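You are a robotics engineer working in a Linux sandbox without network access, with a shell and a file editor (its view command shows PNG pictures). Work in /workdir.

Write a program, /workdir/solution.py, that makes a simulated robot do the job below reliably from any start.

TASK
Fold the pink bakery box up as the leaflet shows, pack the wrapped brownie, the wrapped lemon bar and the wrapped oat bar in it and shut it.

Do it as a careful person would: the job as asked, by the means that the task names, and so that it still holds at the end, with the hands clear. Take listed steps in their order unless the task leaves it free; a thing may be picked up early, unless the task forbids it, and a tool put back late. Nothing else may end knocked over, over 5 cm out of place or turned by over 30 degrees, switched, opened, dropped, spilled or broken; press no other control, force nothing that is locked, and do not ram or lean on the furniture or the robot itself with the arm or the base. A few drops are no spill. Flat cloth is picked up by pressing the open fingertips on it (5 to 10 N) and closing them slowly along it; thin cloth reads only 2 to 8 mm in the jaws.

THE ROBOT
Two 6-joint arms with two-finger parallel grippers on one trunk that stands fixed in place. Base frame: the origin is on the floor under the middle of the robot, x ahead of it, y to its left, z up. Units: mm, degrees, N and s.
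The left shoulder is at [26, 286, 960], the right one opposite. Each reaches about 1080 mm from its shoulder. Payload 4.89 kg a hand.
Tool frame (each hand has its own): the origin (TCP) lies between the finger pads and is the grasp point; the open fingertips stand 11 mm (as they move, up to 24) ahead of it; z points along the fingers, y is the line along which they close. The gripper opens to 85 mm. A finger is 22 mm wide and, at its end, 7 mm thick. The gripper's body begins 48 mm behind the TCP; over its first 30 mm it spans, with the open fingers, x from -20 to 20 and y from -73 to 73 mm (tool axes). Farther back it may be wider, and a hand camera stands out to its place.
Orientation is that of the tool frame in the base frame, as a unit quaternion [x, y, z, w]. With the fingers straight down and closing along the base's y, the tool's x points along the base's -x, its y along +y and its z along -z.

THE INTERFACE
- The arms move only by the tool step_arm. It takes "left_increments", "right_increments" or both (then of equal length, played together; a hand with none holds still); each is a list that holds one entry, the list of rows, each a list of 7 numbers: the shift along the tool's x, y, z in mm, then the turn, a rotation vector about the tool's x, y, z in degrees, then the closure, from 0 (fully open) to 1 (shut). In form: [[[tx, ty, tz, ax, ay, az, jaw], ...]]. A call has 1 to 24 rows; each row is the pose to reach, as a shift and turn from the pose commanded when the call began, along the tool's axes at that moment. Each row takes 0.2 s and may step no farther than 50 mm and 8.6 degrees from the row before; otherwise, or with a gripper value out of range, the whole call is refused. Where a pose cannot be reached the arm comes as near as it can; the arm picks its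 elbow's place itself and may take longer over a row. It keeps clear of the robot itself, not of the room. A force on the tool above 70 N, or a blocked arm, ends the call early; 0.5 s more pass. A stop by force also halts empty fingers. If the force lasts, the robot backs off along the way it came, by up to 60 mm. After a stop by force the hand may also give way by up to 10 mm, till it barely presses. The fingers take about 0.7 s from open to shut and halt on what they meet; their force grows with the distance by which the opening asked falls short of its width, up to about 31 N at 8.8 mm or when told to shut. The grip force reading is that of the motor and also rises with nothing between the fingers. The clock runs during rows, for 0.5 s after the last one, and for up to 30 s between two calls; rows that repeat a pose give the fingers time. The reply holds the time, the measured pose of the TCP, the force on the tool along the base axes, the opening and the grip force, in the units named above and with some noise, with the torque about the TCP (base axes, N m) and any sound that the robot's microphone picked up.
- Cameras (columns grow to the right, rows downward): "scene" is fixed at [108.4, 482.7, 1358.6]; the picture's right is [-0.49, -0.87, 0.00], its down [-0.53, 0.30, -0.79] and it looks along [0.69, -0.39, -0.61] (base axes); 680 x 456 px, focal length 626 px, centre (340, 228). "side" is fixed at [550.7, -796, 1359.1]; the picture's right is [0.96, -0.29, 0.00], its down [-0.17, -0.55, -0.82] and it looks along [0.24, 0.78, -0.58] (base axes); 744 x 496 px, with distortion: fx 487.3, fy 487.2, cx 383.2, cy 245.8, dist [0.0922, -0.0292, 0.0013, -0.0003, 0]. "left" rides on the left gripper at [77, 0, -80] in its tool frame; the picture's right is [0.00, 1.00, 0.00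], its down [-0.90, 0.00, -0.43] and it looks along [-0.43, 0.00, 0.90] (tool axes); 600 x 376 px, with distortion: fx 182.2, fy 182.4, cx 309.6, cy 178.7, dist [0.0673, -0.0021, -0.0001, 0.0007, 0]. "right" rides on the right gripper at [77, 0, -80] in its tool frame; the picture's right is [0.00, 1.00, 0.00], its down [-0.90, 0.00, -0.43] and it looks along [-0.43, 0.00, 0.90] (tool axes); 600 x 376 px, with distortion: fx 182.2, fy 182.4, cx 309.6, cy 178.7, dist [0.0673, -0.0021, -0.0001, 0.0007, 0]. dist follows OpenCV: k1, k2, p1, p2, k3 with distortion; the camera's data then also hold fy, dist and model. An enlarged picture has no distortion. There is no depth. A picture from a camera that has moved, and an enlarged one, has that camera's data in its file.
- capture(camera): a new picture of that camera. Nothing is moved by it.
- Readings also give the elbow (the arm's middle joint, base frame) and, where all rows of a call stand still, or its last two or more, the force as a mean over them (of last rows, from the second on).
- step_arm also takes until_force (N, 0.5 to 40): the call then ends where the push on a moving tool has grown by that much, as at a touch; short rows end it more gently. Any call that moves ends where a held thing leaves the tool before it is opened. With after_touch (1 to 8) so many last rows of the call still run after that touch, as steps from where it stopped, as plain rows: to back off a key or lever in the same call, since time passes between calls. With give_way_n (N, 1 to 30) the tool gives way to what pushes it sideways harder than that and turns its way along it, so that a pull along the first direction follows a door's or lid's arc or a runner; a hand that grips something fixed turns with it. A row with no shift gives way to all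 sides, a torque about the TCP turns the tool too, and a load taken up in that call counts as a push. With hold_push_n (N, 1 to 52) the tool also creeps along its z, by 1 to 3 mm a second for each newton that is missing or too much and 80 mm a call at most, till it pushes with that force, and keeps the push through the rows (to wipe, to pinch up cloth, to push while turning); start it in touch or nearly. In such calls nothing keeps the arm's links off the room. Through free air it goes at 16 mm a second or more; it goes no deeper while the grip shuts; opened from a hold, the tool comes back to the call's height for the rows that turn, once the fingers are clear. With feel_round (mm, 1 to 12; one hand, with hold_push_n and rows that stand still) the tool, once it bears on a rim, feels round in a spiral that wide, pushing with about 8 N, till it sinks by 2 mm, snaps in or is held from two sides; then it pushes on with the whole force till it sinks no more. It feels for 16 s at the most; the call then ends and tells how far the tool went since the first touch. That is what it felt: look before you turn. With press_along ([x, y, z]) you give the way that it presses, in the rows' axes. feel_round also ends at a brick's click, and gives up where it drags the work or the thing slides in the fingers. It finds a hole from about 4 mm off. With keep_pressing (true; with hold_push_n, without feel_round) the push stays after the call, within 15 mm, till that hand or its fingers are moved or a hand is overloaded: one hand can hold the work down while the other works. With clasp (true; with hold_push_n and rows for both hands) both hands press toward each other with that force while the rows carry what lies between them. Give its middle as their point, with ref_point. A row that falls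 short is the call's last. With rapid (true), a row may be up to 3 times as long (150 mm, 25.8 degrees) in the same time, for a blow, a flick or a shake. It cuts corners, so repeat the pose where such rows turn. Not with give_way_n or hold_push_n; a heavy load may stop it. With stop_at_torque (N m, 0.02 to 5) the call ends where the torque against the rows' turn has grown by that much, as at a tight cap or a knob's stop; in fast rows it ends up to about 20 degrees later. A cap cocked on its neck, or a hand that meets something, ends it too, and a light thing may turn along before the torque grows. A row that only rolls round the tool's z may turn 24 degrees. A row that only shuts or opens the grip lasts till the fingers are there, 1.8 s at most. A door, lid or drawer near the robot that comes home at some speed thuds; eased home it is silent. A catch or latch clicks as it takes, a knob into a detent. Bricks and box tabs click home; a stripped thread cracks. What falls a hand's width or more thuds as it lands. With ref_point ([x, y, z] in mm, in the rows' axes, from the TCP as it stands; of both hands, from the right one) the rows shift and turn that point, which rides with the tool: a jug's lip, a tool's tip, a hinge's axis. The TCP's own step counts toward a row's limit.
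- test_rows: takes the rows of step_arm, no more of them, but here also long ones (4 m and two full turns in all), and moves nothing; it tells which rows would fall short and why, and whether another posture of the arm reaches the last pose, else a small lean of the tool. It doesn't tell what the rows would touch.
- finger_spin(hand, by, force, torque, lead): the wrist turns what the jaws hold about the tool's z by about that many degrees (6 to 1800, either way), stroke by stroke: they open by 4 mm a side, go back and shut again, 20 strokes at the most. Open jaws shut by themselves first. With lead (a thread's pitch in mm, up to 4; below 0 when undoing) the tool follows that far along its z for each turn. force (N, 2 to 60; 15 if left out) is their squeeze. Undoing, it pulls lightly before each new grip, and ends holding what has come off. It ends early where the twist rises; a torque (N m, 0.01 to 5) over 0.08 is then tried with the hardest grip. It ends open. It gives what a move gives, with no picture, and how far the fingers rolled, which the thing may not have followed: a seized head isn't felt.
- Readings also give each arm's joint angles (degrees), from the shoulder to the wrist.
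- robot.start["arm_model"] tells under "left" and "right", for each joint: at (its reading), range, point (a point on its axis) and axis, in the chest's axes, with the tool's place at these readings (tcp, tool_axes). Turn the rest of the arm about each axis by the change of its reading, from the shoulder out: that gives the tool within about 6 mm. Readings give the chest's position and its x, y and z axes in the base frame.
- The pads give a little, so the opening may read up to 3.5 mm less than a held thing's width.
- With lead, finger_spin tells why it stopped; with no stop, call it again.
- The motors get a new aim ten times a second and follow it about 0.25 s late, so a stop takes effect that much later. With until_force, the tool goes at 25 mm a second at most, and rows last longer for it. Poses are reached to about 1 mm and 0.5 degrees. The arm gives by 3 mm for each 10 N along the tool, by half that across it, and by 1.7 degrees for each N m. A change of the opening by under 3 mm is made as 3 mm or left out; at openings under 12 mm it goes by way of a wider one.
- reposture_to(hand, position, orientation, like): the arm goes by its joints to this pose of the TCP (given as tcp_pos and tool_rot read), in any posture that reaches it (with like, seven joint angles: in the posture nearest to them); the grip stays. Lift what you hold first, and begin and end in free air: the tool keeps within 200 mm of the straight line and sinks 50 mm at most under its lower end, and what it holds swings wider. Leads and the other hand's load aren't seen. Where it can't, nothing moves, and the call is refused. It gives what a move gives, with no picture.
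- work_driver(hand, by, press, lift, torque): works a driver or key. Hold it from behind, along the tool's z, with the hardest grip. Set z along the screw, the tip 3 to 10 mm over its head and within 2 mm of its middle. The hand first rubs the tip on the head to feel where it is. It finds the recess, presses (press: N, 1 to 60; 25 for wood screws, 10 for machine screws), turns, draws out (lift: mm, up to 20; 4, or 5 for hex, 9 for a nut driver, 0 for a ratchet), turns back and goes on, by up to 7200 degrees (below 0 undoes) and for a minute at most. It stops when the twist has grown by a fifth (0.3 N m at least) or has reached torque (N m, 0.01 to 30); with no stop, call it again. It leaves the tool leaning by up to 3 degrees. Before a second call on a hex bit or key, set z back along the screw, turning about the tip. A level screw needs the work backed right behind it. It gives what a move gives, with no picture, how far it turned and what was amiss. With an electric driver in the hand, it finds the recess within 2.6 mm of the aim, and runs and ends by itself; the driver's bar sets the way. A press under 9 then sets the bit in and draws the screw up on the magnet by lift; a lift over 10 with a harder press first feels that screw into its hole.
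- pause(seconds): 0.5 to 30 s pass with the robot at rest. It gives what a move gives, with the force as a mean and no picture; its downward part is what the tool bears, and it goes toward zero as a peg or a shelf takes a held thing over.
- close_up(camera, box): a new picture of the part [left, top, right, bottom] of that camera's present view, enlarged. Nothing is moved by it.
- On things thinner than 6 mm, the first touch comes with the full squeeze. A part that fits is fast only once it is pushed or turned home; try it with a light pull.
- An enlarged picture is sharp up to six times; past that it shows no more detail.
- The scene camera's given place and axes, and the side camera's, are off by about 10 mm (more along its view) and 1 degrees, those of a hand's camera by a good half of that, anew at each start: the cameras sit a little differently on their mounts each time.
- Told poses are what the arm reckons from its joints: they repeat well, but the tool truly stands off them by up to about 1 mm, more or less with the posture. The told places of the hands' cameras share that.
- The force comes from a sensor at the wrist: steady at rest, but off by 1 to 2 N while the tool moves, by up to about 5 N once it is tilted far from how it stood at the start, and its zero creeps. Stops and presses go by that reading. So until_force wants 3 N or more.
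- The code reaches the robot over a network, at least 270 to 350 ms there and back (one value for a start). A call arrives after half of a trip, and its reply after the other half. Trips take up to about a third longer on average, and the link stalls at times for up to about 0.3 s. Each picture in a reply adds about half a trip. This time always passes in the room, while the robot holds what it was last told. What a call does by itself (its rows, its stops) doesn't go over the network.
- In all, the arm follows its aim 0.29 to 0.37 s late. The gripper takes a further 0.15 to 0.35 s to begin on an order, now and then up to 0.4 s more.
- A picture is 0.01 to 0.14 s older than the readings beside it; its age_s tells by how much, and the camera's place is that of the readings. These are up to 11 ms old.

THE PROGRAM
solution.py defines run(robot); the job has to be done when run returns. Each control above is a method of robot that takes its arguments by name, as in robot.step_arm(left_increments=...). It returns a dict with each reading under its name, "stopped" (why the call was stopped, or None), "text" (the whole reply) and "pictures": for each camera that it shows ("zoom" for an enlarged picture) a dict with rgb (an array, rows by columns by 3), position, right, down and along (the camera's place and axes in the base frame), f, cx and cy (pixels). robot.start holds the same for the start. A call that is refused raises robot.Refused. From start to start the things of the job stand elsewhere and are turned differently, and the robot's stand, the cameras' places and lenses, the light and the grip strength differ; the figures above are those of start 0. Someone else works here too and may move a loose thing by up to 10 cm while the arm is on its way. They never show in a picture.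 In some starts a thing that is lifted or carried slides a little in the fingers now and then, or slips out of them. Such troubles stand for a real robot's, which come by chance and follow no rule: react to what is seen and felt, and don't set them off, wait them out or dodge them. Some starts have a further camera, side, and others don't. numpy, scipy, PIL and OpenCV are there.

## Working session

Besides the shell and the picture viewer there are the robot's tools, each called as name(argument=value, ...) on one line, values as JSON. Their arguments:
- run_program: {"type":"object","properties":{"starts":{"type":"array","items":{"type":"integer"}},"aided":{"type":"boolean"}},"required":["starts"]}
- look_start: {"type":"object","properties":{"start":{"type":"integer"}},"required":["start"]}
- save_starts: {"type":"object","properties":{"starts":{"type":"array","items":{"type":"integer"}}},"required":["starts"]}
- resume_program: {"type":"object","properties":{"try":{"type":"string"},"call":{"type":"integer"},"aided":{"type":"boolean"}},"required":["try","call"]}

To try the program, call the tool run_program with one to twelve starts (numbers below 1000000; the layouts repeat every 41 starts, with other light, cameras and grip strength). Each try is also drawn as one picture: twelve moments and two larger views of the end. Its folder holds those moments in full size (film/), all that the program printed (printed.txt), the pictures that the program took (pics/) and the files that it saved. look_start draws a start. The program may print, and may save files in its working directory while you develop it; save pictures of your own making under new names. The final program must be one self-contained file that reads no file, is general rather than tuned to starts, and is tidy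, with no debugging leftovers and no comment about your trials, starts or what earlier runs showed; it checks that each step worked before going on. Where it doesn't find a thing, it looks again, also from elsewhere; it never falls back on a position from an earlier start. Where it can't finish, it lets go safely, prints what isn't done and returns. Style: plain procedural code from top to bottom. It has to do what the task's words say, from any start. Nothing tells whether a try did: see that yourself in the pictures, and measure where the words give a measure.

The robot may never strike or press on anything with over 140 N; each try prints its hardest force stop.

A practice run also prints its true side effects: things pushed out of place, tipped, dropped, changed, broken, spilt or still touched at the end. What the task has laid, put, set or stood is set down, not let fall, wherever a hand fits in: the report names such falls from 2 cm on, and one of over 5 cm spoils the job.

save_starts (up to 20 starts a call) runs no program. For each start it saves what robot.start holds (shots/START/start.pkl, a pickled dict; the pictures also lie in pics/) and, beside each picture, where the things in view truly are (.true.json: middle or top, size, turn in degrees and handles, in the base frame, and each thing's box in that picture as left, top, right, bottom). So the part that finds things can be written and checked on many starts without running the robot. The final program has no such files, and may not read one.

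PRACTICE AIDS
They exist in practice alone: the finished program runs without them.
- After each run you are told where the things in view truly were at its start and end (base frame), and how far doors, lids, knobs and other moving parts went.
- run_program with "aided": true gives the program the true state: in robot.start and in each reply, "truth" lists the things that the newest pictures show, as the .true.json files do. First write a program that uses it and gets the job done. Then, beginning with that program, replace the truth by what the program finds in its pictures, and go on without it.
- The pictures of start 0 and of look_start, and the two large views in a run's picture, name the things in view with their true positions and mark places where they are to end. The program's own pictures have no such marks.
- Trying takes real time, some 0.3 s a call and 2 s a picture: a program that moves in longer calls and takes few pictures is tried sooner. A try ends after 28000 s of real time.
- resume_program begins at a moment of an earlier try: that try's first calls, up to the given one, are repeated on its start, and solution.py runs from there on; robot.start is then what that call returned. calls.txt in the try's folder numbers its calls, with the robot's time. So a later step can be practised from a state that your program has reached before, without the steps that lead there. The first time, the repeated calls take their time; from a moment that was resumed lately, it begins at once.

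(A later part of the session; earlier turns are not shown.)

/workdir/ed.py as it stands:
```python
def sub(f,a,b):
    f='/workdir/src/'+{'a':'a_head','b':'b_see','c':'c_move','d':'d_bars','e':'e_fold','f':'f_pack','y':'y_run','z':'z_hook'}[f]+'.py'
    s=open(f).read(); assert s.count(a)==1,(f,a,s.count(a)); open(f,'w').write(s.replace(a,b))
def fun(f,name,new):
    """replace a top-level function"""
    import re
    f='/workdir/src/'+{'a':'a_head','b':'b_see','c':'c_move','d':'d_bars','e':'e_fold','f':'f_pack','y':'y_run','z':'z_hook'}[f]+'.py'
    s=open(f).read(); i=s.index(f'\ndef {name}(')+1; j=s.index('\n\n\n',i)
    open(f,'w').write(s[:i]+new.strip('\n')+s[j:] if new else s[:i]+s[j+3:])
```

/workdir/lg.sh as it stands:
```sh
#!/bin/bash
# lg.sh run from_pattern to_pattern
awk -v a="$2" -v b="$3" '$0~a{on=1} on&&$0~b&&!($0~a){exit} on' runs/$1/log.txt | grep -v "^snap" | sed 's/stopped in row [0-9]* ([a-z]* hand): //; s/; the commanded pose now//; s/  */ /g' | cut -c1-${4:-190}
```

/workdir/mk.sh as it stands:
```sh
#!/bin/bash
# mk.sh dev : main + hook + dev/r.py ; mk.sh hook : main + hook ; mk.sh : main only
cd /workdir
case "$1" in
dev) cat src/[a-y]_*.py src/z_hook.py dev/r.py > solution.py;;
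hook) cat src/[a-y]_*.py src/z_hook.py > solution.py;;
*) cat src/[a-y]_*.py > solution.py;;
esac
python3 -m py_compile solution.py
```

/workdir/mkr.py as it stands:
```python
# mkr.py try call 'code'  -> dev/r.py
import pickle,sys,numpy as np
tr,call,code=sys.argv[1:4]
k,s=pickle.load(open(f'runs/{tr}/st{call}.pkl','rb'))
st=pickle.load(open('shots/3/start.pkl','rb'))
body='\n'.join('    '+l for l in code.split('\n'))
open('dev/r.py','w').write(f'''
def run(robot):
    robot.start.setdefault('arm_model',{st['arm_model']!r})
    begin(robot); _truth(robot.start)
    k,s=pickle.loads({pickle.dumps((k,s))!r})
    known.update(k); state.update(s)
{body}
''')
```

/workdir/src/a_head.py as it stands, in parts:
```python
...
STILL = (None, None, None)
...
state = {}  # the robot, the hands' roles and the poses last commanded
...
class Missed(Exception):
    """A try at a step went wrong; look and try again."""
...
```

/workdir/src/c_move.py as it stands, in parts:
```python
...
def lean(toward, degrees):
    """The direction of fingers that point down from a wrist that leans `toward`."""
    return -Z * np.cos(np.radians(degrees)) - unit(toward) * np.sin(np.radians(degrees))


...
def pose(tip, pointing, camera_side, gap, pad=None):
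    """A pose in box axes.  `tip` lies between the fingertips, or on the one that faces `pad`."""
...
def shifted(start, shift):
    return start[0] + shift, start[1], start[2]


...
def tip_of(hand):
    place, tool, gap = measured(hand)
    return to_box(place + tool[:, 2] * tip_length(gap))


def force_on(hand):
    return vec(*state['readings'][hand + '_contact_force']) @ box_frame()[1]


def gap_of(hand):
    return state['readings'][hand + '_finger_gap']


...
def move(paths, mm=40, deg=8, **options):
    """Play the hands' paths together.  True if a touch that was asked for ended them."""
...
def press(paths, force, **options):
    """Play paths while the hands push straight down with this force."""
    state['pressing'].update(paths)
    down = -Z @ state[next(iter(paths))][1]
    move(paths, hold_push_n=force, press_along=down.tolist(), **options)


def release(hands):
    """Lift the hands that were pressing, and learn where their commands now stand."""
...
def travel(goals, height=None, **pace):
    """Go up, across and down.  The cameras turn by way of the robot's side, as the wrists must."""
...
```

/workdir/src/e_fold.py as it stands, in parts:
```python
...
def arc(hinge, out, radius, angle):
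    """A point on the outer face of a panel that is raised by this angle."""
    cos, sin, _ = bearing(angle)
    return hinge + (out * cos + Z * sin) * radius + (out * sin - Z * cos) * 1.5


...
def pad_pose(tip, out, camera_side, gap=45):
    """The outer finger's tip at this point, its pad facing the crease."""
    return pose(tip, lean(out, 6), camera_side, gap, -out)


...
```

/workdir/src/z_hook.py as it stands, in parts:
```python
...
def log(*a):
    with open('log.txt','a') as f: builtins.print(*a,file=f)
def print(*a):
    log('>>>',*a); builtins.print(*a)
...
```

resume_program(try="034_start7", call=62, aided=true)

```text
start 7: the program crashed; ended at 218 s after 34 calls; force stops 0; side effects: bake box is still touched; picture: runs/035_start7/film.png
truly, at the start (base frame, mm): pink bakery box middle [785.0, -33.0, 741.0], turned 165.0 degrees; wrapped brownie middle [757.0, -455.0, 749.0], turned 149.0 degrees; pink bakery box inside top [785.0, -34.0, 743.0], turned 165.0 degrees; wrapped lemon bar middle [1036.0, -387.0, 749.0], turned -22.0 degrees; wrapped oat bar middle [858.0, 234.0, 749.0], turned 22.0 degrees; pink bakery box right front ear middle [699.0, 106.0, 741.0], turned to -0.0 degrees (shut 90.0, open 0.0); pink bakery box right side middle [671.0, -3.0, 741.0], turned to -0.0 degrees (shut 90.0, open 0.0); pink bakery box right back ear middle [643.0, -112.0, 741.0], turned to 0.0 degrees (shut 90.0, open 0.0); pink bakery box lid flap middle [704.0, -347.0, 741.0], turned to 0.0 degrees (shut 90.0, open 0.0); pink bakery box front wall middle [814.0, 77.0, 741.0], turned to -0.0 degrees (shut 90.0, open 0.0); pink bakery box right lid wing middle [625.0, -223.0, 741.0], turned to 0.0 degrees (shut 90.0, open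 0.0); pink bakery box wall top middle [821.0, 106.0, 741.0], turned to -0.0 degrees (shut 90.0, open 0.0); pink bakery box inner wall middle [828.0, 134.0, 741.0], turned to -0.0 degrees (shut 90.0, open 0.0); pink bakery box lid middle [730.0, -247.0, 741.0], turned to 0.0 degrees (shut 90.0, open 0.0); pink bakery box back wall middle [757.0, -142.0, 741.0], turned to -0.0 degrees (shut 90.0, open 0.0); pink bakery box left lid wing middle [833.0, -277.0, 741.0], turned to 0.0 degrees (shut 90.0, open 0.0)
truly, at the end (base frame, mm): pink bakery box middle [709.0, 93.0, 741.0], turned -179.0 degrees; wrapped brownie middle [757.0, -455.0, 749.0], turned 149.0 degrees; pink bakery box inside top [709.0, 91.0, 743.0], turned -179.0 degrees; wrapped lemon bar middle [940.0, -386.0, 749.0], turned -22.0 degrees; wrapped oat bar middle [929.0, 315.0, 749.0], turned 22.0 degrees; pink bakery box left side middle [827.0, 94.0, 742.0], turned to -0.0 degrees (shut 90.0, open 0.0); pink bakery box back wall middle [710.0, -21.0, 741.0], turned to 0.0 degrees (shut 90.0, open 0.0); pink bakery box right side middle [616.0, 92.0, 768.0], turned to 86.2 degrees (shut 90.0, open 0.0); pink bakery box left front ear middle [826.0, 206.0, 742.0], turned to 0.0 degrees (shut 90.0, open 0.0); pink bakery box right back ear middle [611.0, -20.0, 768.0], turned to -10.9 degrees (shut 90.0, open 0.0); pink bakery box left back ear middle [828.0, -19.0, 742.0], turned to 0.0 degrees (shut 90.0, open 0.0); pink bakery box front wall middle [708.0, 206.0, 742.0], turned to 0.0 degrees (shut 90.0, open 0.0); pink bakery box right front ear middle [609.0, 204.0, 768.0], turned to -10.9 degrees (shut 90.0, open 0.0); pink bakery box wall top middle [707.0, 236.0, 742.0], turned to 0.1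 degrees (shut 90.0, open 0.0); pink bakery box lid middle [711.0, -129.0, 742.0], turned to -0.0 degrees (shut 90.0, open 0.0); pink bakery box inner wall middle [707.0, 265.0, 742.0], turned to -0.1 degrees (shut 90.0, open 0.0)
truly, parts that move: pink bakery box right front ear turns from 90 (shut) to 0 (open) degrees: -0 at the start, -24.6 to -0 on the way, -10.9 at the end; pink bakery box right side turns from 90 (shut) to 0 (open) degrees: -0 at the start, -1.1 to 145 on the way, 86.2 at the end; pink bakery box right back ear turns from 90 (shut) to 0 (open) degrees: 0 at the start, -24.5 to 0 on the way, -10.9 at the end; pink bakery box lid flap turns from 90 (shut) to 0 (open) degrees: 0 at the start, 0 to 0 on the way, 0 at the end; pink bakery box front wall turns from 90 (shut) to 0 (open) degrees: -0 at the start, -0 to -0 on the way, 0 at the end; pink bakery box right lid wing turns from 90 (shut) to 0 (open) degrees: 0 at the start, 0 to 0 on the way, 0 at the end; pink bakery box wall top turns from 90 (shut) to 0 (open) degrees: -0 at the start, -0 to 0.1 on the way, 0.1 at the end; pink bakery box inner wall turns from 90 (shut) to 0 (open) degrees: -0 at the start, -0.1 to -0 on the way, -0.1 at the end
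Traceback (most recent call last):
  File "solution.py", line 1331, in run
    fold_sides(); look(sides)
    ~~~~~~~~~~^^
  File "solution.py", line 1314, in g
    try: return f(*a,**k)
                ~^^^^^^^^
  File "solution.py", line 910, in fold_sides
    overfold(state['front'], f'{side} side', -V, 155, 10)
    ~~~~~~~~^^^^^^^^^^^^^^^^^^^^^^^^^^^^^^^^^^^^^^^^^^^^^
  File "solution.py", line 896, in overfold
    at = get_behind(hand, name, camera_side)
  File "solution.py", line 885, in get_behind
    pry(hand, hinge, out, length, camera_side)
    ~~~^^^^^^^^^^^^^^^^^^^^^^^^^^^^^^^^^^^^^^^
  File "solution.py", line 870, in pry
    raise Missed("the card's edge was not felt")
<run_path>.Missed: the card's edge was not felt
```

```bash
cd /workdir && cat runs/035_start7/log.txt | cut -c1-200; ls runs/035_start7 runs/035_start7/film
```

```text
=== fold_sides at call 1 t=132
[4 141s pin] R[20.2,30.2,7.7] F=[-0.4,-0.6,0.9] g=45.5/0.0  
[5 143s pin] R[20.7,29.8,6.2] F=[-5.5,0.3,35.0] g=49.1/8.1  
[7 149s pry] L[-128.7,-24.1,-1.0] F=[-0.5,-0.9,1.8] g=45.2/0.0  
[8 150s pry] L[-128.7,-24.1,-1.1] F=[-0.6,-1.0,1.6] g=45.2/0.1  
[9 153s pry] L[-121.4,-24.5,-1.1] e=[-6,0,0] F=[-2.5,-1.1,1.4] g=45.5/0.6 stopped in row 9 (left hand): touch; the commanded pose now  
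[10 155s pry] L[-119.5,-25.1,-1.3] e=[-4,0,0] F=[-10.7,0.1,1.8] g=47.2/4.9  
[13 164s pry] L[-109.2,-25.0,48.6] F=[-0.3,-0.4,-0.5] g=44.8/0.2  RS=18
[14 166s get_behind] L[-134.3,-25.0,55.1] F=[-0.1,-0.9,-0.1] g=44.8/0.1  
[15 168s get_behind] L[-128.5,-24.5,9.9] F=[-0.7,-0.3,0.0] g=44.8/0.0  
[17 176s overfold] L[-39.7,-24.8,29.2] e=[1,0,7] F=[-5.0,0.6,10.9] g=25.9/2.0  RS=143 RBE=-18 RFE=-18
[18 186s pause] L[-38.9,-24.8,28.0] F=[-2.9,1.1,8.9] g=25.2/1.0 R[22.5,30.2,6.0] F=[-1.6,-0.3,33.6] g=49.7/8.6  RS=145 RBE=-24 RFE=-25
[19 189s overfold] L[-91.5,-24.7,103.7] F=[-0.4,-0.6,-0.4] g=50.0/0.1  RS=86 RBE=-11 RFE=-11
[24 198s pin] R[-20.4,30.0,7.7] F=[-0.3,0.4,1.1] g=44.8/0.0  
[25 200s pin] R[-19.1,29.4,6.2] F=[-5.5,3.6,34.4] g=49.7/8.3  
[27 205s pry] L[131.5,-24.8,1.6] e=[1,0,4] F=[0.8,-0.8,3.1] g=45.2/1.2  
[28 206s pry] L[131.9,-24.3,3.4] e=[2,1,2] F=[-0.4,-0.7,0.8] g=44.8/0.1  
[29 210s pry] L[117.2,-25.3,4.4] e=[2,0,3] F=[0.8,-0.7,2.9] g=45.2/1.4  
[30 211s pry] L[131.4,-24.8,10.3] F=[-0.4,-0.6,0.2] g=44.8/0.1  
[31 213s pry] L[131.2,-24.6,2.7] e=[1,0,2] F=[-0.2,-0.3,1.3] g=44.8/0.0  
[32 216s pry] L[121.8,-24.9,3.8] e=[6,0,3] F=[-0.5,-1.6,3.0] g=44.8/0.1 stopped in row 12 (left hand): touch; the commanded pose now 
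[33 217s pry] L[130.3,-24.7,6.5] F=[-0.4,-0.2,0.3] g=44.8/0.0  
snap fold_sides 
runs/035_start7:
calls.txt
film
film.png
log.txt
pics
printed.txt
s01_fold_sides.png
solution.py
st1.pkl

runs/035_start7/film:
00_0s.png
01_21s.png
02_37s.png
03_57s.png
04_75s.png
05_89s.png
06_107s.png
07_124s.png
08_149s.png
09_176s.png
10_198s.png
11_218s.png
```

View /workdir/runs/035_start7/film.png

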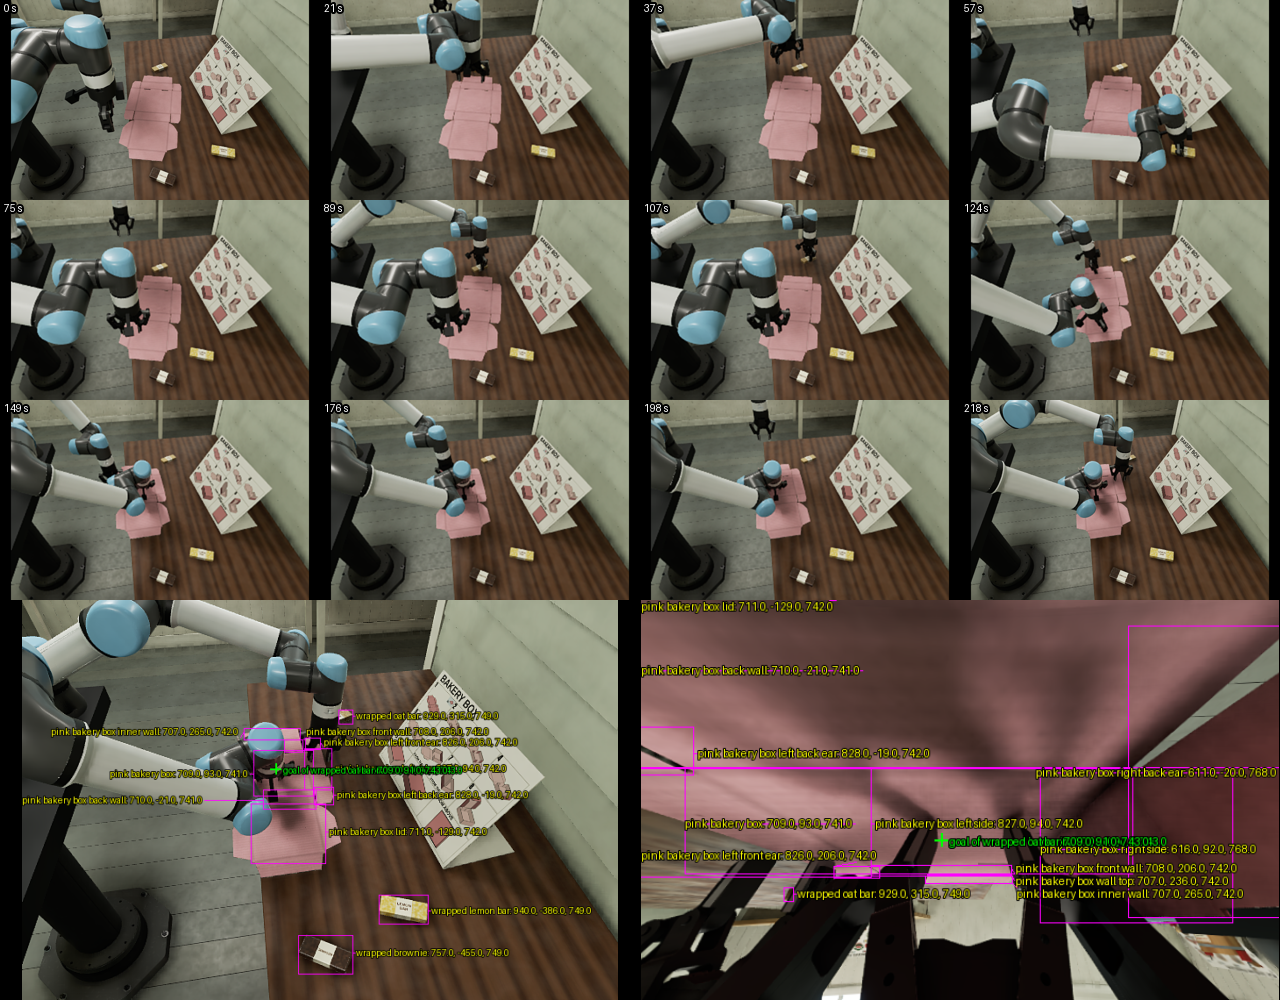

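```bash
cd /workdir && PYTHONPATH=/workdir python3 - <<'E'
from ed import *
fun('e','pry','''
def pry(hand, hinge, out, length, camera_side, load=6, end=50):
    """Feel for a flat panel's edge, press a pad on it and lift it, so that it stays ajar."""
    at = lambda tip: pad_pose(tip, out, camera_side)
    edge = hinge + out * length - 1.5 * Z
    travel({hand: at(edge + 8 * out + 8 * Z)})
    move({hand: [at(edge + 8 * out - 4.5 * Z)]}, mm=1.5, until_force=3.5)
    table = tip_of(hand)[2]
    if table > 4.2:
        raise Missed('a finger came down on the card')
    for sink in (2.9, 3.6, 4.3, 5):
        floor = (table - sink) * Z
        move({hand: [at(edge + 8 * out + floor)]}, mm=6)
        if move({hand: [at(edge - 9 * out + floor)]}, mm=1.2, until_force=7):
            felt = hinge + (table - 2.4) * Z + out * ((tip_of(hand) - edge) @ out + 22.5)
            path = [at(arc(felt, out, length - load, a)) for a in np.arange(0, end + 1, 2.5)]
            move({hand: path[:1] * 3}, mm=2.5)
            if force_on(hand) @ out > 5.5 and tip_of(hand)[2] < table + 1.3:
                move({hand: path + [at(arc(felt, out, length + 10, end))]}, mm=2.5)
                return
        move({hand: [at(edge + 8 * out + floor + 3 * Z), at(edge + 8 * out + 6 * Z)]}, mm=8)
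    raise Missed("the card's edge was not felt")
''')
E
./mk.sh dev
```

```text
(no output)
```

resume_program(try="034_start7", call=62, aided=true)

```text
start 7: the program ran to its end; ended at 517 s after 134 calls; force stops 0; side effects: none; picture: runs/036_start7/film.png
truly, at the start (base frame, mm): pink bakery box middle [785.0, -33.0, 741.0], turned 165.0 degrees; wrapped brownie middle [757.0, -455.0, 749.0], turned 149.0 degrees; pink bakery box inside top [785.0, -34.0, 743.0], turned 165.0 degrees; wrapped lemon bar middle [1036.0, -387.0, 749.0], turned -22.0 degrees; wrapped oat bar middle [858.0, 234.0, 749.0], turned 22.0 degrees; pink bakery box right front ear middle [699.0, 106.0, 741.0], turned to -0.0 degrees (shut 90.0, open 0.0); pink bakery box right side middle [671.0, -3.0, 741.0], turned to -0.0 degrees (shut 90.0, open 0.0); pink bakery box right back ear middle [643.0, -112.0, 741.0], turned to 0.0 degrees (shut 90.0, open 0.0); pink bakery box lid flap middle [704.0, -347.0, 741.0], turned to 0.0 degrees (shut 90.0, open 0.0); pink bakery box front wall middle [814.0, 77.0, 741.0], turned to -0.0 degrees (shut 90.0, open 0.0); pink bakery box right lid wing middle [625.0, -223.0, 741.0], turned to 0.0 degrees (shut 90.0, open 0.0); pink bakery box wall top middle [821.0, 106.0, 741.0], turned to -0.0 degrees (shut 90.0, open 0.0); pink bakery box inner wall middle [828.0, 134.0, 741.0], turned to -0.0 degrees (shut 90.0, open 0.0); pink bakery box lid middle [730.0, -247.0, 741.0], turned to 0.0 degrees (shut 90.0, open 0.0); pink bakery box back wall middle [757.0, -142.0, 741.0], turned to -0.0 degrees (shut 90.0, open 0.0); pink bakery box left lid wing middle [833.0, -277.0, 741.0], turned to 0.0 degrees (shut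 90.0, open 0.0)
truly, at the end (base frame, mm): pink bakery box middle [696.0, 78.0, 742.0], turned -179.0 degrees; wrapped brownie middle [757.0, -455.0, 749.0], turned 149.0 degrees; pink bakery box inside top [696.0, 76.0, 743.0], turned -179.0 degrees; wrapped lemon bar middle [940.0, -386.0, 749.0], turned -22.0 degrees; wrapped oat bar middle [929.0, 315.0, 749.0], turned 22.0 degrees; pink bakery box left back ear middle [762.0, -8.0, 769.0], turned to 82.1 degrees (shut 90.0, open 0.0); pink bakery box inner wall middle [694.0, 174.0, 800.0], turned to 64.5 degrees (shut 90.0, open 0.0); pink bakery box left side middle [789.0, 80.0, 768.0], turned to 87.6 degrees (shut 90.0, open 0.0); pink bakery box right back ear middle [634.0, -10.0, 770.0], turned to 84.5 degrees (shut 90.0, open 0.0); pink bakery box left front ear middle [757.0, 165.0, 769.0], turned to 85.4 degrees (shut 90.0, open 0.0); pink bakery box wall top middle [693.0, 198.0, 786.0], turned to 41.5 degrees (shut 90.0, open 0.0); pink bakery box right side middle [603.0, 76.0, 768.0], turned to 86.6 degrees (shut 90.0, open 0.0); pink bakery box lid flap middle [704.0, -247.0, 742.0], turned to 0.2 degrees (shut 90.0, open 0.0); pink bakery box back wall middle [699.0, -35.0, 742.0], turned to -0.0 degrees (shut 90.0, open 0.0); pink bakery box front wall middle [693.0, 181.0, 762.0], turned to 50.9 degrees (shut 90.0, open 0.0); pink bakery box right front ear middle [630.0, 162.0, 770.0], turned to 85.5 degrees (shut 90.0, open 0.0)
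truly, parts that move: pink bakery box right front ear turns from 90 (shut) to 0 (open) degrees: -0 at the start, -23.5 to 147 on the way, 85.5 at the end; pink bakery box right side turns from 90 (shut) to 0 (open) degrees: -0 at the start, -1.3 to 144.7 on the way, 86.6 at the end; pink bakery box right back ear turns from 90 (shut) to 0 (open) degrees: 0 at the start, -23.5 to 146.5 on the way, 84.5 at the end; pink bakery box lid flap turns from 90 (shut) to 0 (open) degrees: 0 at the start, 0 to 0.2 on the way, 0.2 at the end; pink bakery box front wall turns from 90 (shut) to 0 (open) degrees: -0 at the start, -0.1 to 90.9 on the way, 50.9 at the end; pink bakery box right lid wing turns from 90 (shut) to 0 (open) degrees: 0 at the start, 0 to 0 on the way, -0 at the end; pink bakery box wall top turns from 90 (shut) to 0 (open) degrees: -0 at the start, -0 to 75.6 on the way, 41.5 at the end; pink bakery box inner wall turns from 90 (shut) to 0 (open) degrees: -0 at the start, -0.1 to 112 on the way, 64.5 at the end
```

```bash
cd /workdir && ./lg.sh 036_start7 "=== fold_sides" "xxxx" 190 | grep -v "pause\|pin\]"; ls runs/036_start7
```

```text
=== fold_sides at call 1 t=132
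[7 150s pry] L[-129.5,-24.9,-1.1] F=[-0.6,-1.4,1.2] g=45.2/0.0 
[8 151s pry] L[-129.4,-24.9,-1.2] F=[-0.4,-1.2,1.0] g=45.2/0.0 
[9 154s pry] L[-121.1,-24.3,-0.7] e=[-8,1,1] F=[-1.8,-0.7,0.3] g=45.5/0.3 touch 
[10 156s pry] L[-118.3,-25.2,-1.7] e=[-3,0,-1] F=[-10.8,-1.3,4.0] g=48.1/4.9 RS=-1
[13 166s pry] L[-109.5,-24.7,48.7] F=[-0.5,-0.8,-0.1] g=44.8/0.1 RS=18
[14 167s get_behind] L[-133.9,-24.6,55.6] F=[-0.3,-0.5,-0.1] g=44.8/0.0 
[15 169s get_behind] L[-128.9,-24.8,9.5] F=[-0.6,-0.5,0.1] g=44.8/0.0 
[17 177s overfold] L[-39.6,-24.4,29.2] e=[1,1,7] F=[-3.8,0.3,11.1] g=25.6/1.9 RS=143 RBE=-17 RFE=-17
[19 190s overfold] L[-91.2,-25.0,102.6] F=[-0.3,-1.1,0.1] g=49.7/0.1 RS=86 RBE=-10 RFE=-10
[27 207s pry] L[132.7,-27.2,1.5] e=[2,-2,4] F=[0.3,-1.0,1.5] g=44.8/0.4 touch 
[28 208s pry] L[130.4,-25.2,1.8] F=[0.6,-1.7,2.8] g=45.2/0.7 
[29 211s pry] L[124.1,-25.4,1.7] e=[11,0,1] F=[2.0,-0.8,0.5] g=45.2/0.8 touch 
[30 214s pry] L[121.6,-25.5,2.1] e=[3,0,1] F=[12.7,-0.9,0.7] g=48.4/6.8 
[32 221s pry] L[111.7,-24.4,49.5] F=[-0.7,-0.9,0.2] g=45.2/0.2 LS=18
[33 222s get_behind] L[133.1,-25.0,53.6] F=[-0.5,-1.1,0.6] g=44.8/0.1 
[34 224s get_behind] L[128.3,-24.6,7.6] F=[-0.7,-0.1,0.5] g=45.2/0.1 
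[36 232s overfold] L[42.9,-25.1,28.7] e=[2,0,6] F=[5.5,-2.9,10.5] g=26.8/3.3 LS=144 LBE=-20 LFE=-20
[38 246s overfold] L[91.6,-24.5,101.4] F=[-0.3,-1.1,0.6] g=50.4/0.0 LS=87 LBE=-13 LFE=-13
fit#[2] q=0.71 [709.8, 92.8, -89.6] err=[0.8, -0.2, -0.6] 
fit#[2] q=0.80 [707.8, 92.7, -89.2] err=[-1.2, -0.3, -0.2] {'near side': 86, 'far side': 82} 
=== fold_ears at call 44 t=253
[52 279s twist_ear] L[-70.0,-43.3,32.8] F=[0.3,-0.9,0.1] g=6.8/0.4 RS=84 RFE=147
[54 288s twist_ear] L[-47.1,-82.9,32.6] F=[-0.1,-2.1,0.6] g=3.2/15.4 RFE=90
[55 291s twist_ear] L[-47.1,-83.2,103.0] F=[-0.3,-0.3,-0.3] g=23.9/0.1 RFE=85
[58 302s twist_ear] L[68.2,-43.5,32.2] F=[-0.3,-1.0,0.5] g=5.9/0.2 LS=84 LFE=145
[60 311s twist_ear] L[45.6,-83.2,32.0] F=[-0.1,-2.6,0.3] g=3.2/14.9 LFE=90
[61 314s twist_ear] L[45.5,-82.7,102.1] F=[-0.1,-0.3,-0.1] g=23.9/0.0 LFE=84
[71 342s twist_ear] R[-68.4,44.6,33.3] F=[1.0,0.3,1.0] g=7.6/1.0 RBE=146
[73 351s twist_ear] R[-46.5,84.2,33.4] F=[-0.5,0.8,0.9] g=3.2/15.0 RS=83 RBE=90
[74 354s twist_ear] R[-46.3,83.5,103.8] F=[-0.2,-0.6,0.9] g=23.9/0.1 RBE=85
[77 365s twist_ear] R[68.7,44.2,33.4] F=[-0.8,-0.9,-0.6] g=7.6/2.5 LBE=143
[79 374s twist_ear] R[46.9,83.4,33.4] F=[-0.4,0.1,1.3] g=3.2/15.2 LBE=90
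[80 377s twist_ear] R[46.9,83.6,103.2] F=[0.5,-1.0,0.2] g=23.9/0.1 LBE=83
fit#[4] q=0.78 [709.1, 92.2, -88.8] err=[-0.9, -0.8, 0.2] 
fit#[4] q=0.78 [709.1, 92.1, -88.8] err=[-0.9, -0.9, 0.2] 
=== fold_front at call 85 t=384
[91 403s pry] L[-0.5,-181.7,1.9] e=[-1,0,4] F=[-0.3,-0.5,1.7] g=45.5/0.0 touch 
[92 405s pry] L[-0.1,-181.5,1.8] F=[-1.7,-0.8,3.5] g=45.5/0.2 
[93 408s pry] L[0.6,-174.5,1.4] e=[1,-10,0] F=[0.7,-2.6,1.3] g=46.1/0.9 touch 
[94 409s pry] L[0.5,-173.6,1.4] e=[0,-3,0] F=[3.7,-9.5,1.0] g=47.5/4.5 
[96 417s pry] L[-0.4,-158.2,54.0] F=[-0.3,-0.5,0.3] g=45.5/0.0 WT=12 IW=2
[97 419s raise_front_wall] L[-0.6,-181.6,4.0] F=[-0.2,-0.4,0.5] g=45.5/0.0 
[98 424s raise_front_wall] L[-0.9,-54.8,93.8] F=[0.9,-2.0,2.9] g=46.1/1.3 FW=78 WT=30 LFE=88 RFE=87 IW=11
[99 427s raise_front_wall] L[-0.6,-164.6,116.1] F=[-0.1,-0.5,-0.3] g=45.5/0.1 FW=37 WT=15 LFE=84 RFE=85 IW=4
[102 440s roll_front_wall] L[0.4,-82.4,18.9] e=[0,1,2] F=[2.3,-1.7,6.4] g=12.1/5.1 LS=88 RS=88 FW=90 WT=68 LFE=90 RFE=90 IW=108
[103 442s lock_front_wall] L[-0.7,-80.6,18.7] e=[-1,2,0] F=[1.3,2.9,-0.2] g=16.0/1.2 WT=64 IW=105
[104 445s lock_front_wall] L[-35.3,-81.8,18.4] F=[2.0,2.1,0.0] g=16.0/0.9 WT=60 IW=112
[108 453s lock_front_wall] R[48.3,-81.7,57.6] e=[0,0,10] F=[0.5,0.5,2.0] g=0.0/10.7 touch IW=110
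[109 456s lock_front_wall] R[48.5,-81.6,55.9] F=[-4.2,3.8,21.3] g=0.0/10.1 WT=76 IW=94
[110 458s lock_front_wall] L[-35.5,-83.8,17.8] F=[2.5,-4.5,-0.9] g=14.0/16.3 WT=71 IW=102
[111 460s lock_front_wall] R[48.9,-81.5,56.0] F=[-10.5,8.5,43.4] g=0.0/10.4 
[112 463s lock_front_wall] L[-35.0,-83.9,17.8] e=[0,-1,7] F=[0.5,-5.5,11.4] g=13.7/15.6 
[113 465s lock_front_wall] L[-36.1,-82.7,14.0] F=[0.2,-0.7,-1.2] g=16.7/0.2 
[115 469s lock_front_wall] L[-36.3,-82.9,18.2] F=[0.3,0.1,-1.5] g=16.0/2.1 R[47.9,-82.0,65.8] F=[0.3,0.1,0.7] g=0.0/12.0 WT=68
[116 471s lock_front_wall] R[48.6,-82.3,58.4] e=[1,0,10] F=[-0.1,0.7,2.2] g=0.0/12.3 touch IW=104
[117 474s lock_front_wall] R[48.1,-82.6,55.8] F=[-5.0,3.5,22.6] g=0.0/10.0 WT=74 IW=98
[118 477s lock_front_wall] L[-36.7,-84.0,18.6] F=[1.5,-3.4,-0.8] g=14.0/15.6 WT=72 IW=102
[119 479s lock_front_wall] R[48.4,-82.7,55.7] F=[-11.1,6.6,47.6] g=0.0/10.1 
[120 481s lock_front_wall] L[-36.4,-84.1,18.7] e=[-1,-1,8] F=[0.6,-5.4,10.8] g=14.0/15.1 
[121 484s lock_front_wall] L[-36.3,-82.7,14.4] F=[-0.2,-1.3,0.0] g=17.3/0.4 
[123 488s lock_front_wall] L[-36.4,-82.6,18.4] F=[-0.0,0.2,-1.4] g=16.0/1.5 R[47.3,-81.9,66.7] F=[-0.5,-0.7,0.4] g=0.0/11.6 WT=69 IW=103
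[124 491s lock_front_wall] R[47.7,-82.0,58.2] e=[0,0,10] F=[0.1,-0.5,2.4] g=0.0/11.7 touch 
[125 493s lock_front_wall] R[47.7,-82.2,55.9] F=[-5.1,3.3,21.4] g=0.0/10.4 WT=74 IW=97
[126 496s lock_front_wall] L[-36.5,-83.7,17.8] F=[1.6,-3.1,-3.1] g=14.4/15.5 WT=72 IW=102
[127 498s lock_front_wall] R[48.2,-82.5,55.8] F=[-12.2,8.1,47.1] g=0.0/10.2 
[128 501s lock_front_wall] L[-35.9,-83.9,17.9] e=[-1,-1,7] F=[0.2,-5.3,10.7] g=14.0/15.0 
[129 504s lock_front_wall] L[-36.8,-82.9,14.3] F=[0.3,-1.7,-1.0] g=17.3/0.3 IW=100
[131 508s lock_front_wall] L[-36.8,-83.0,17.4] F=[0.4,0.2,-1.1] g=16.0/2.2 R[47.9,-82.2,67.0] F=[0.2,-0.1,1.2] g=0.0/11.2 WT=69 IW=102
[132 510s lock_front_wall] L[-65.8,-83.2,81.1] F=[0.2,-0.5,-1.9] g=28.8/1.7 BW=1 FW=88 WT=60 IW=96
fit#[6] q=0.69 [693.6, 76.9, -88.2] err=[-2.4, -1.1, 0.8] BW=-0 RS=87 FW=51 WT=42 LFE=85 RFE=86 IW=64
fit#[6] q=0.81 [693.9, 77.4, -88.3] err=[-2.1, -0.6, 0.7] {'front wall': 24} 
c02.pkl
c04.pkl
c06.pkl
calls.txt
f02.jpg
f04.jpg
f06.jpg
film
film.png
log.txt
pics
printed.txt
s01_fold_sides.png
s03_fold_ears.png
s05_fold_front.png
solution.py
st1.pkl
st44.pkl
st85.pkl
```

```bash
cd /workdir && PYTHONPATH=/workdir python3 - <<'E'
from ed import *
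fun('e','lock_front_wall','''
def lock_front_wall(front, back):
    """Pinch the wall flat and press its top down, till its two tabs click into the base."""
    astride = lambda gap, z=18: pose((-35, -83.3, z), lean(-U, 25), -U, gap)
    on_top = lambda z: pose((48, -82, z), lean(V, 10), V, 0)
    clicks = state['clicks']
    move({front: [pose((0, -83.3, 19), -Z, -U, 15)] * 6}, mm=5)
    if gap_of(front) > 30:
        raise Missed('the inner wall was not rolled over')
    move({front: [astride(15)]}, mm=5, deg=4)
    travel({back: on_top(70)})
    for force in (42, 48, 48, 48):
        move({front: [astride(0)] * 7})
        if not move({back: [on_top(48)]}, mm=2, until_force=5):
            raise Missed('the front wall is not up')
        press({back: [STILL] * 10}, force, keep_pressing=True)
        move({front: [astride(0, 11)] * 3}, mm=1.5)
        move({front: [astride(17, 14)] * 7})
        release([back])
        if state['clicks'] >= clicks + 2:
            break
        move({front: [astride(15)] * 4, back: [on_top(70)]})
    move({front: [astride(28)] * 3 + [shifted(astride(28), -70 * astride(28)[1][:, 2])]}, mm=20)
''')
E
python3 mkr.py 036_start7 85 "fold_front(); look(['front wall'])" && ./mk.sh dev && sed -n 144,148p runs/036_start7/calls.txt | cut -c1-150
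```

```text
144 379.8 s step_arm
145 383.7 s step_arm
146 384.0 s capture
147 388.0 s step_arm
148 392.7 s step_arm
```

resume_program(try="036_start7", call=146, aided=true)

```text
start 7: the program ran to its end; ended at 477 s after 33 calls; force stops 0; side effects: none; picture: runs/037_start7/film.png
truly, at the start (base frame, mm): pink bakery box middle [785.0, -33.0, 741.0], turned 165.0 degrees; wrapped brownie middle [757.0, -455.0, 749.0], turned 149.0 degrees; pink bakery box inside top [785.0, -34.0, 743.0], turned 165.0 degrees; wrapped lemon bar middle [1036.0, -387.0, 749.0], turned -22.0 degrees; wrapped oat bar middle [858.0, 234.0, 749.0], turned 22.0 degrees; pink bakery box right front ear middle [699.0, 106.0, 741.0], turned to -0.0 degrees (shut 90.0, open 0.0); pink bakery box right side middle [671.0, -3.0, 741.0], turned to -0.0 degrees (shut 90.0, open 0.0); pink bakery box right back ear middle [643.0, -112.0, 741.0], turned to 0.0 degrees (shut 90.0, open 0.0); pink bakery box lid flap middle [704.0, -347.0, 741.0], turned to 0.0 degrees (shut 90.0, open 0.0); pink bakery box front wall middle [814.0, 77.0, 741.0], turned to -0.0 degrees (shut 90.0, open 0.0); pink bakery box right lid wing middle [625.0, -223.0, 741.0], turned to 0.0 degrees (shut 90.0, open 0.0); pink bakery box wall top middle [821.0, 106.0, 741.0], turned to -0.0 degrees (shut 90.0, open 0.0); pink bakery box inner wall middle [828.0, 134.0, 741.0], turned to -0.0 degrees (shut 90.0, open 0.0); pink bakery box lid middle [730.0, -247.0, 741.0], turned to 0.0 degrees (shut 90.0, open 0.0); pink bakery box back wall middle [757.0, -142.0, 741.0], turned to -0.0 degrees (shut 90.0, open 0.0); pink bakery box left lid wing middle [833.0, -277.0, 741.0], turned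 to 0.0 degrees (shut 90.0, open 0.0)
truly, at the end (base frame, mm): pink bakery box middle [712.0, 92.0, 742.0], turned -179.0 degrees; wrapped brownie middle [757.0, -455.0, 749.0], turned 149.0 degrees; pink bakery box inside top [712.0, 90.0, 743.0], turned -179.0 degrees; wrapped lemon bar middle [940.0, -386.0, 749.0], turned -22.0 degrees; wrapped oat bar middle [929.0, 315.0, 749.0], turned 22.0 degrees; pink bakery box left back ear middle [776.0, 6.0, 768.0], turned to 82.6 degrees (shut 90.0, open 0.0); pink bakery box wall top middle [710.0, 176.0, 794.0], turned to 93.3 degrees (shut 90.0, open 0.0); pink bakery box left side middle [804.0, 94.0, 768.0], turned to 89.8 degrees (shut 90.0, open 0.0); pink bakery box right back ear middle [652.0, 5.0, 768.0], turned to 85.0 degrees (shut 90.0, open 0.0); pink bakery box right side middle [621.0, 90.0, 768.0], turned to 89.8 degrees (shut 90.0, open 0.0); pink bakery box inner wall middle [710.0, 172.0, 768.0], turned to 85.9 degrees (shut 90.0, open 0.0); pink bakery box back wall middle [715.0, -21.0, 742.0], turned to -0.1 degrees (shut 90.0, open 0.0); pink bakery box front wall middle [710.0, 179.0, 768.0], turned to 89.5 degrees (shut 90.0, open 0.0); pink bakery box left front ear middle [772.0, 177.0, 768.0], turned to 89.6 degrees (shut 90.0, open 0.0); pink bakery box lid flap middle [719.0, -233.0, 742.0], turned to 0.0 degrees (shut 90.0, open 0.0); pink bakery box right front ear middle [648.0, 174.0, 768.0], turned to 89.6 degrees (shut 90.0, open 0.0)
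truly, parts that move: pink bakery box right front ear turns from 90 (shut) to 0 (open) degrees: -0 at the start, -23.5 to 147 on the way, 89.6 at the end; pink bakery box right side turns from 90 (shut) to 0 (open) degrees: -0 at the start, -1.3 to 144.7 on the way, 89.8 at the end; pink bakery box right back ear turns from 90 (shut) to 0 (open) degrees: 0 at the start, -23.5 to 146.5 on the way, 85 at the end; pink bakery box lid flap turns from 90 (shut) to 0 (open) degrees: 0 at the start, 0 to 0 on the way, 0 at the end; pink bakery box front wall turns from 90 (shut) to 0 (open) degrees: -0 at the start, -0.1 to 90.9 on the way, 89.5 at the end; pink bakery box right lid wing turns from 90 (shut) to 0 (open) degrees: 0 at the start, 0 to 0 on the way, -0 at the end; pink bakery box wall top turns from 90 (shut) to 0 (open) degrees: -0 at the start, -0 to 95.1 on the way, 93.3 at the end; pink bakery box inner wall turns from 90 (shut) to 0 (open) degrees: -0 at the start, -0.1 to 120.4 on the way, 85.9 at the end
```

```bash
cd /workdir && ./lg.sh 037_start7 "=== fold_front" "xxxx" 190 | grep -v "pause\|pin\]"
```

```text
=== fold_front at call 1 t=384
[7 403s pry] L[-0.5,-181.9,1.7] e=[-1,0,4] F=[-0.4,-1.0,2.1] g=45.5/0.4 touch 
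[8 406s pry] L[-0.0,-181.6,1.7] F=[-1.9,-1.4,4.3] g=45.5/0.7 
[9 409s pry] L[0.7,-174.5,1.6] e=[1,-10,0] F=[0.9,-3.1,1.9] g=46.1/1.4 touch 
[10 411s pry] L[0.6,-173.6,1.4] e=[1,-3,0] F=[2.1,-9.6,2.8] g=47.5/4.6 
[12 418s pry] L[-0.5,-157.8,53.7] F=[-0.1,-0.6,0.4] g=45.5/0.2 WT=12 IW=2
[13 420s raise_front_wall] L[-1.0,-181.7,3.9] F=[-0.1,-0.2,0.3] g=45.5/0.0 
[14 425s raise_front_wall] L[-0.7,-54.6,92.9] F=[-0.8,-2.4,2.8] g=46.1/0.5 LFE=88 RFE=87 FW=78 WT=31 IW=12
[15 428s raise_front_wall] L[-0.4,-165.0,115.6] F=[0.6,-0.8,0.2] g=45.5/0.0 LFE=84 RFE=85 FW=37 WT=15 IW=4
[18 442s roll_front_wall] L[-0.3,-81.6,21.2] e=[0,2,5] F=[-1.5,0.2,10.5] g=14.8/9.5 LS=87 RS=87 LFE=90 RFE=90 FW=90 WT=62 IW=108
[19 444s lock_front_wall] L[-1.5,-80.5,18.0] e=[-1,2,-1] F=[0.7,2.5,0.8] g=16.0/1.4 WT=60
[20 447s lock_front_wall] L[-35.7,-81.4,18.1] F=[1.3,2.0,-0.1] g=15.7/1.4 WT=55 IW=116
[24 456s lock_front_wall] L[-35.6,-82.5,18.1] F=[0.4,0.3,-0.9] g=9.2/19.8 BW=-1 WT=59 IW=120
[25 458s lock_front_wall] R[47.7,-82.2,58.5] e=[0,0,10] F=[0.3,-0.2,1.3] g=0.0/10.5 touch 
[26 461s lock_front_wall] R[48.3,-82.8,57.3] F=[-8.8,4.0,42.3] g=0.0/10.6 WT=62 IW=117
[27 463s lock_front_wall] L[-35.0,-83.4,15.3] e=[0,0,4] F=[1.7,-1.7,6.3] g=9.5/19.9 heard: click, click LS=89 RS=89 WT=82 IW=99
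[28 466s lock_front_wall] L[-35.2,-83.1,13.2] F=[0.6,-0.2,-0.8] g=16.4/0.0 WT=95 IW=85
[30 471s lock_front_wall] L[-64.2,-83.0,81.0] F=[-0.1,0.2,-1.1] g=28.4/0.1 WT=93
fit#[2] q=0.88 [712.9, 92.0, -89.0] err=[0.9, -0.0, 0.0] 
fit#[2] q=0.89 [712.9, 90.9, -89.0] err=[0.9, -1.1, 0.0] {'front wall': 87} 
```

```bash
cd /workdir && cat > gr.py <<'E'
import re,sys,glob,ast
import numpy as np
for d in sorted(sum((glob.glob(a) for a in sys.argv[1:]),[])):
    L=open(d+'/log.txt').read().split('\n'); cur=[]
    for i,l in enumerate(L):
        m=re.match(r'\[(\d+) \d+s (pick_up|carry|set_down)\] \w\[(.*?)\].* g=([\d.]+)/([\d.]+)',l)
        if m:
            g=float(m[4])
            if g<43: cur.append(f"{m[2][0]}{g}/{m[5]}"); pos=np.array(eval(m[3]))
            if m[2]=='set_down' and g>43 and cur:
                print(d[5:],name,' '.join(cur)); cur=[]
        if l.startswith('holds') and cur:
            t=ast.literal_eval(L[i+1][10:]) if L[i+1].startswith('true bars {') else {}
            if t:
                n=min(t,key=lambda n:np.hypot(*(np.array(t[n][0])-pos)[:2]))
                if cur[-1][0]=='p': name=n
                cur.append(f"[{l[6]} dz={t[name][0][2]-pos[2]:.0f}]")
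            else: name='?'; cur.append(f'[{l[6]}]')
        if l.startswith('>>>') and cur: print(d[5:],name,' '.join(cur),l); cur=[]
E
python3 gr.py 'runs/034*' 'runs/029*' 'runs/03[0-3]*' | sort -k2,2 -s
```

```text
029_start0 brownie p39.1/0.4 p39.1/0.3 [T dz=0] c39.1/0.6 [T dz=-6] c38.8/0.1 s38.8/0.1
029_start31 brownie p38.8/0.5 p38.8/1.2 [T dz=3] c38.8/1.4 [T dz=0] c38.8/1.1 s38.8/0.7
029_start35 brownie p39.3/0.3 p39.3/0.8 [T dz=4] c39.3/0.5 [T dz=4] c39.3/0.6 s38.7/0.9
029_start9 brownie p38.8/0.8 p38.8/0.6 [T dz=2] c38.8/1.0 [T dz=-1] c38.8/0.3 s38.8/1.1
032_start24 brownie p39.1/1.0 p39.1/0.7 [T dz=1] c38.8/0.0 [T dz=-33] c38.8/0.2 s38.8/0.4
033_start24 brownie p38.4/0.8 p38.0/1.7 p37.6/1.1 p36.9/1.4 p36.9/2.2 [T dz=4] c36.9/0.8 [T dz=5] c36.9/2.0 s36.9/1.1
034_start0 brownie p37.2/1.3 p36.5/1.5 p37.2/1.0 p36.9/1.3 [T dz=3] c36.9/1.0 [T dz=3] c36.9/1.1 s37.2/0.8
034_start0 brownie p38.4/0.8 p37.6/1.1 p37.2/1.0 p37.2/1.0 [T dz=4] c37.2/1.3 [T dz=5] c37.2/1.3 s37.2/0.5
034_start11 brownie p38.4/0.4 p37.9/1.5 p37.7/0.9 p37.7/0.5 [T dz=4] c37.7/1.1 [T dz=5] c37.7/1.0 s37.7/1.5
034_start12 brownie p38.1/0.8 p36.7/1.2 p37.2/1.1 p37.2/0.5 [T dz=4] c36.7/0.0 [T dz=-35] c36.7/0.0 s36.7/0.0
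034_start14 brownie p38.4/1.0 p38.1/0.7 p37.1/1.5 p37.1/1.2 [T dz=4] c37.1/1.2 [T dz=4] c37.1/0.6 s37.1/0.9
034_start31 brownie p38.8/0.6 p38.1/2.1 p37.2/0.8 p37.2/0.7 [T dz=4] c37.2/0.6 [T dz=4] c37.2/1.0 s37.2/1.1
034_start31 brownie p37.2/0.8 p37.5/1.2 p37.2/1.4 p36.9/1.2 [T dz=5] c36.9/1.1 [T dz=4] c36.9/1.1 s36.9/0.8
034_start35 brownie p36.9/1.2 p36.9/1.4 p37.2/1.3 p37.2/0.8 [T dz=4] c37.2/1.1 [T dz=4] c37.2/0.8 s37.2/0.9
034_start35 brownie p36.9/1.5 p37.2/0.8 p35.6/2.0 p35.6/1.6 [T dz=5] c35.6/2.1 [T dz=5] c35.6/2.0 s35.6/1.7
034_start9 brownie p39.2/0.6 p38.0/1.0 p37.2/0.1 p37.2/0.8 [T dz=2] c37.2/0.6 [T dz=-3] c37.2/0.4 s36.8/0.1
029_start12 lemon p40.0/3.5 p40.0/3.4 [T dz=2] c40.0/3.3 [T dz=2] c40.0/2.7 s40.0/3.1
029_start31 lemon p39.1/3.0 p39.1/3.1 [T dz=4] c39.1/3.1 [T dz=4] c39.1/2.6 s39.1/2.5
029_start7 lemon p39.6/1.5 p39.6/1.9 [T dz=1] c39.6/1.7 [T dz=1] c39.6/1.3 s39.6/2.4
032_start24 lemon p39.9/3.4 p39.9/2.2 [T dz=4] c39.9/2.1 [T dz=4] c39.9/2.9 s39.5/2.5
033_start24 lemon p39.5/2.3 p39.5/2.5 [T dz=4] c39.5/1.6 [T dz=4] c39.5/1.6 s39.5/2.3
034_start0 lemon p39.5/1.7 p38.8/4.4 p38.8/3.9 [T dz=5] c38.8/4.0 [T dz=4] c38.8/4.6 s38.8/4.6
034_start11 lemon p39.6/1.5 p39.1/3.4 p39.1/3.1 [T dz=4] c39.1/3.2 [T dz=4] c39.1/3.2 s39.1/3.9
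034_start12 lemon p39.6/2.0 p39.3/4.1 p39.3/3.7 [T dz=4] c39.3/3.4 [T dz=4] c39.3/3.7 s39.3/3.2
034_start14 lemon p38.7/2.6 p38.7/3.3 [T dz=5] c38.7/2.9 [T dz=5] c38.7/3.2 s38.7/2.6
034_start31 lemon p39.1/3.3 p39.1/3.3 [T dz=4] c39.1/2.4 [T dz=4] c39.1/3.1 s39.1/3.5
034_start31 lemon p40.0/2.7 p40.0/3.4 [T dz=3] c39.7/3.1 [T dz=4] c39.7/3.3 s39.7/2.6
034_start35 lemon p39.3/3.2 p39.3/3.4 [T dz=4] c38.5/0.0 [T dz=-35] c38.5/0.1 s38.5/0.0
034_start7 lemon p39.6/1.9 p39.2/3.5 p39.2/3.0 [T dz=0] c39.2/2.9 [T dz=0] c39.2/3.4 s39.2/3.3
029_start12 oat p39.6/2.0 p39.6/2.2 [T dz=4] c39.6/2.0 [T dz=4] c39.6/1.8 s39.6/1.7
029_start14 oat p38.4/5.4 p38.4/5.3 [T dz=4] c38.4/5.7 [T dz=4] c38.4/5.1 s38.4/5.0
029_start24 oat p39.1/1.7 p39.1/1.9 [T dz=0] c39.1/1.9 [T dz=0] c39.1/1.6 s39.1/2.4
029_start35 oat p38.5/6.2 p38.5/5.8 [T dz=4] c38.5/6.1 [T dz=4] c38.5/6.0 s38.5/5.9
029_start7 oat p39.2/1.9 p38.3/0.0 [F dz=-37] s38.3/0.0
029_start7 oat p39.2/3.3 p39.2/3.0 [T dz=5] c39.2/2.7 [T dz=5] c39.2/2.9 s39.2/3.1
029_start9 oat p39.5/2.0 p39.2/2.1 [T dz=4] c39.2/1.9 [T dz=4] c39.2/2.0 s39.2/2.3
032_start24 oat p39.5/1.3 p39.5/1.5 [T dz=4] c39.5/1.5 [T dz=4] c39.5/1.3 s39.5/0.9
033_start24 oat p39.1/2.7 p39.1/2.2 [T dz=2] c39.1/2.3 [T dz=3] c39.1/2.2 s39.1/2.3
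034_start0 oat p38.8/0.4 p38.4/0.7 p38.0/1.7 p38.0/2.3 [T dz=4] c38.0/1.6 [T dz=4] c38.0/1.8 s38.0/1.6
034_start11 oat p39.6/2.5 p39.6/2.2 [T dz=3] c39.6/2.0 [T dz=3] c39.1/2.6 s39.1/2.1
034_start11 oat p39.6/2.4 p39.6/1.9 [T dz=3] c39.6/2.7 [T dz=3] c39.6/2.3 s39.6/1.9
034_start12 oat p39.3/1.7 p38.8/3.6 p38.8/2.9 [T dz=4] c38.8/3.2 [T dz=4] c38.8/3.4 s38.8/3.6
034_start14 oat p39.2/2.6 p38.7/2.9 [T dz=4] c38.7/2.4 [T dz=4] c38.7/2.2 s39.2/2.4
034_start14 oat p39.2/1.9 p37.6/0.1 p36.5/0.0 p36.5/0.0 [F dz=-38] s36.5/0.0
034_start14 oat p38.4/0.1 p37.1/0.0 p36.5/0.4 p36.5/0.1 [F dz=-38] s36.5/0.1
034_start14 oat p38.1/0.0 p36.8/0.1 p36.5/0.9 p36.5/0.4 [T dz=4] c36.5/0.6 [T dz=5] c36.5/0.9 s36.5/0.3
034_start31 oat p39.7/3.3 p39.7/3.2 [T dz=4] c39.7/3.5 [T dz=4] c39.7/2.6 s39.7/3.1
034_start35 oat p38.7/2.9 p38.7/2.2 [T dz=4] c38.7/3.0 [T dz=5] c38.7/3.8 s38.7/3.0
034_start7 oat p39.6/1.5 p39.2/2.7 p38.9/2.8 [T dz=5] c38.9/3.0 [T dz=4] c38.9/3.0 s38.9/3.4
034_start9 oat p39.2/1.9 p38.8/4.1 p38.8/2.9 [T dz=6] c38.8/3.3 [T dz=6] c38.8/3.9 s38.8/3.5
```

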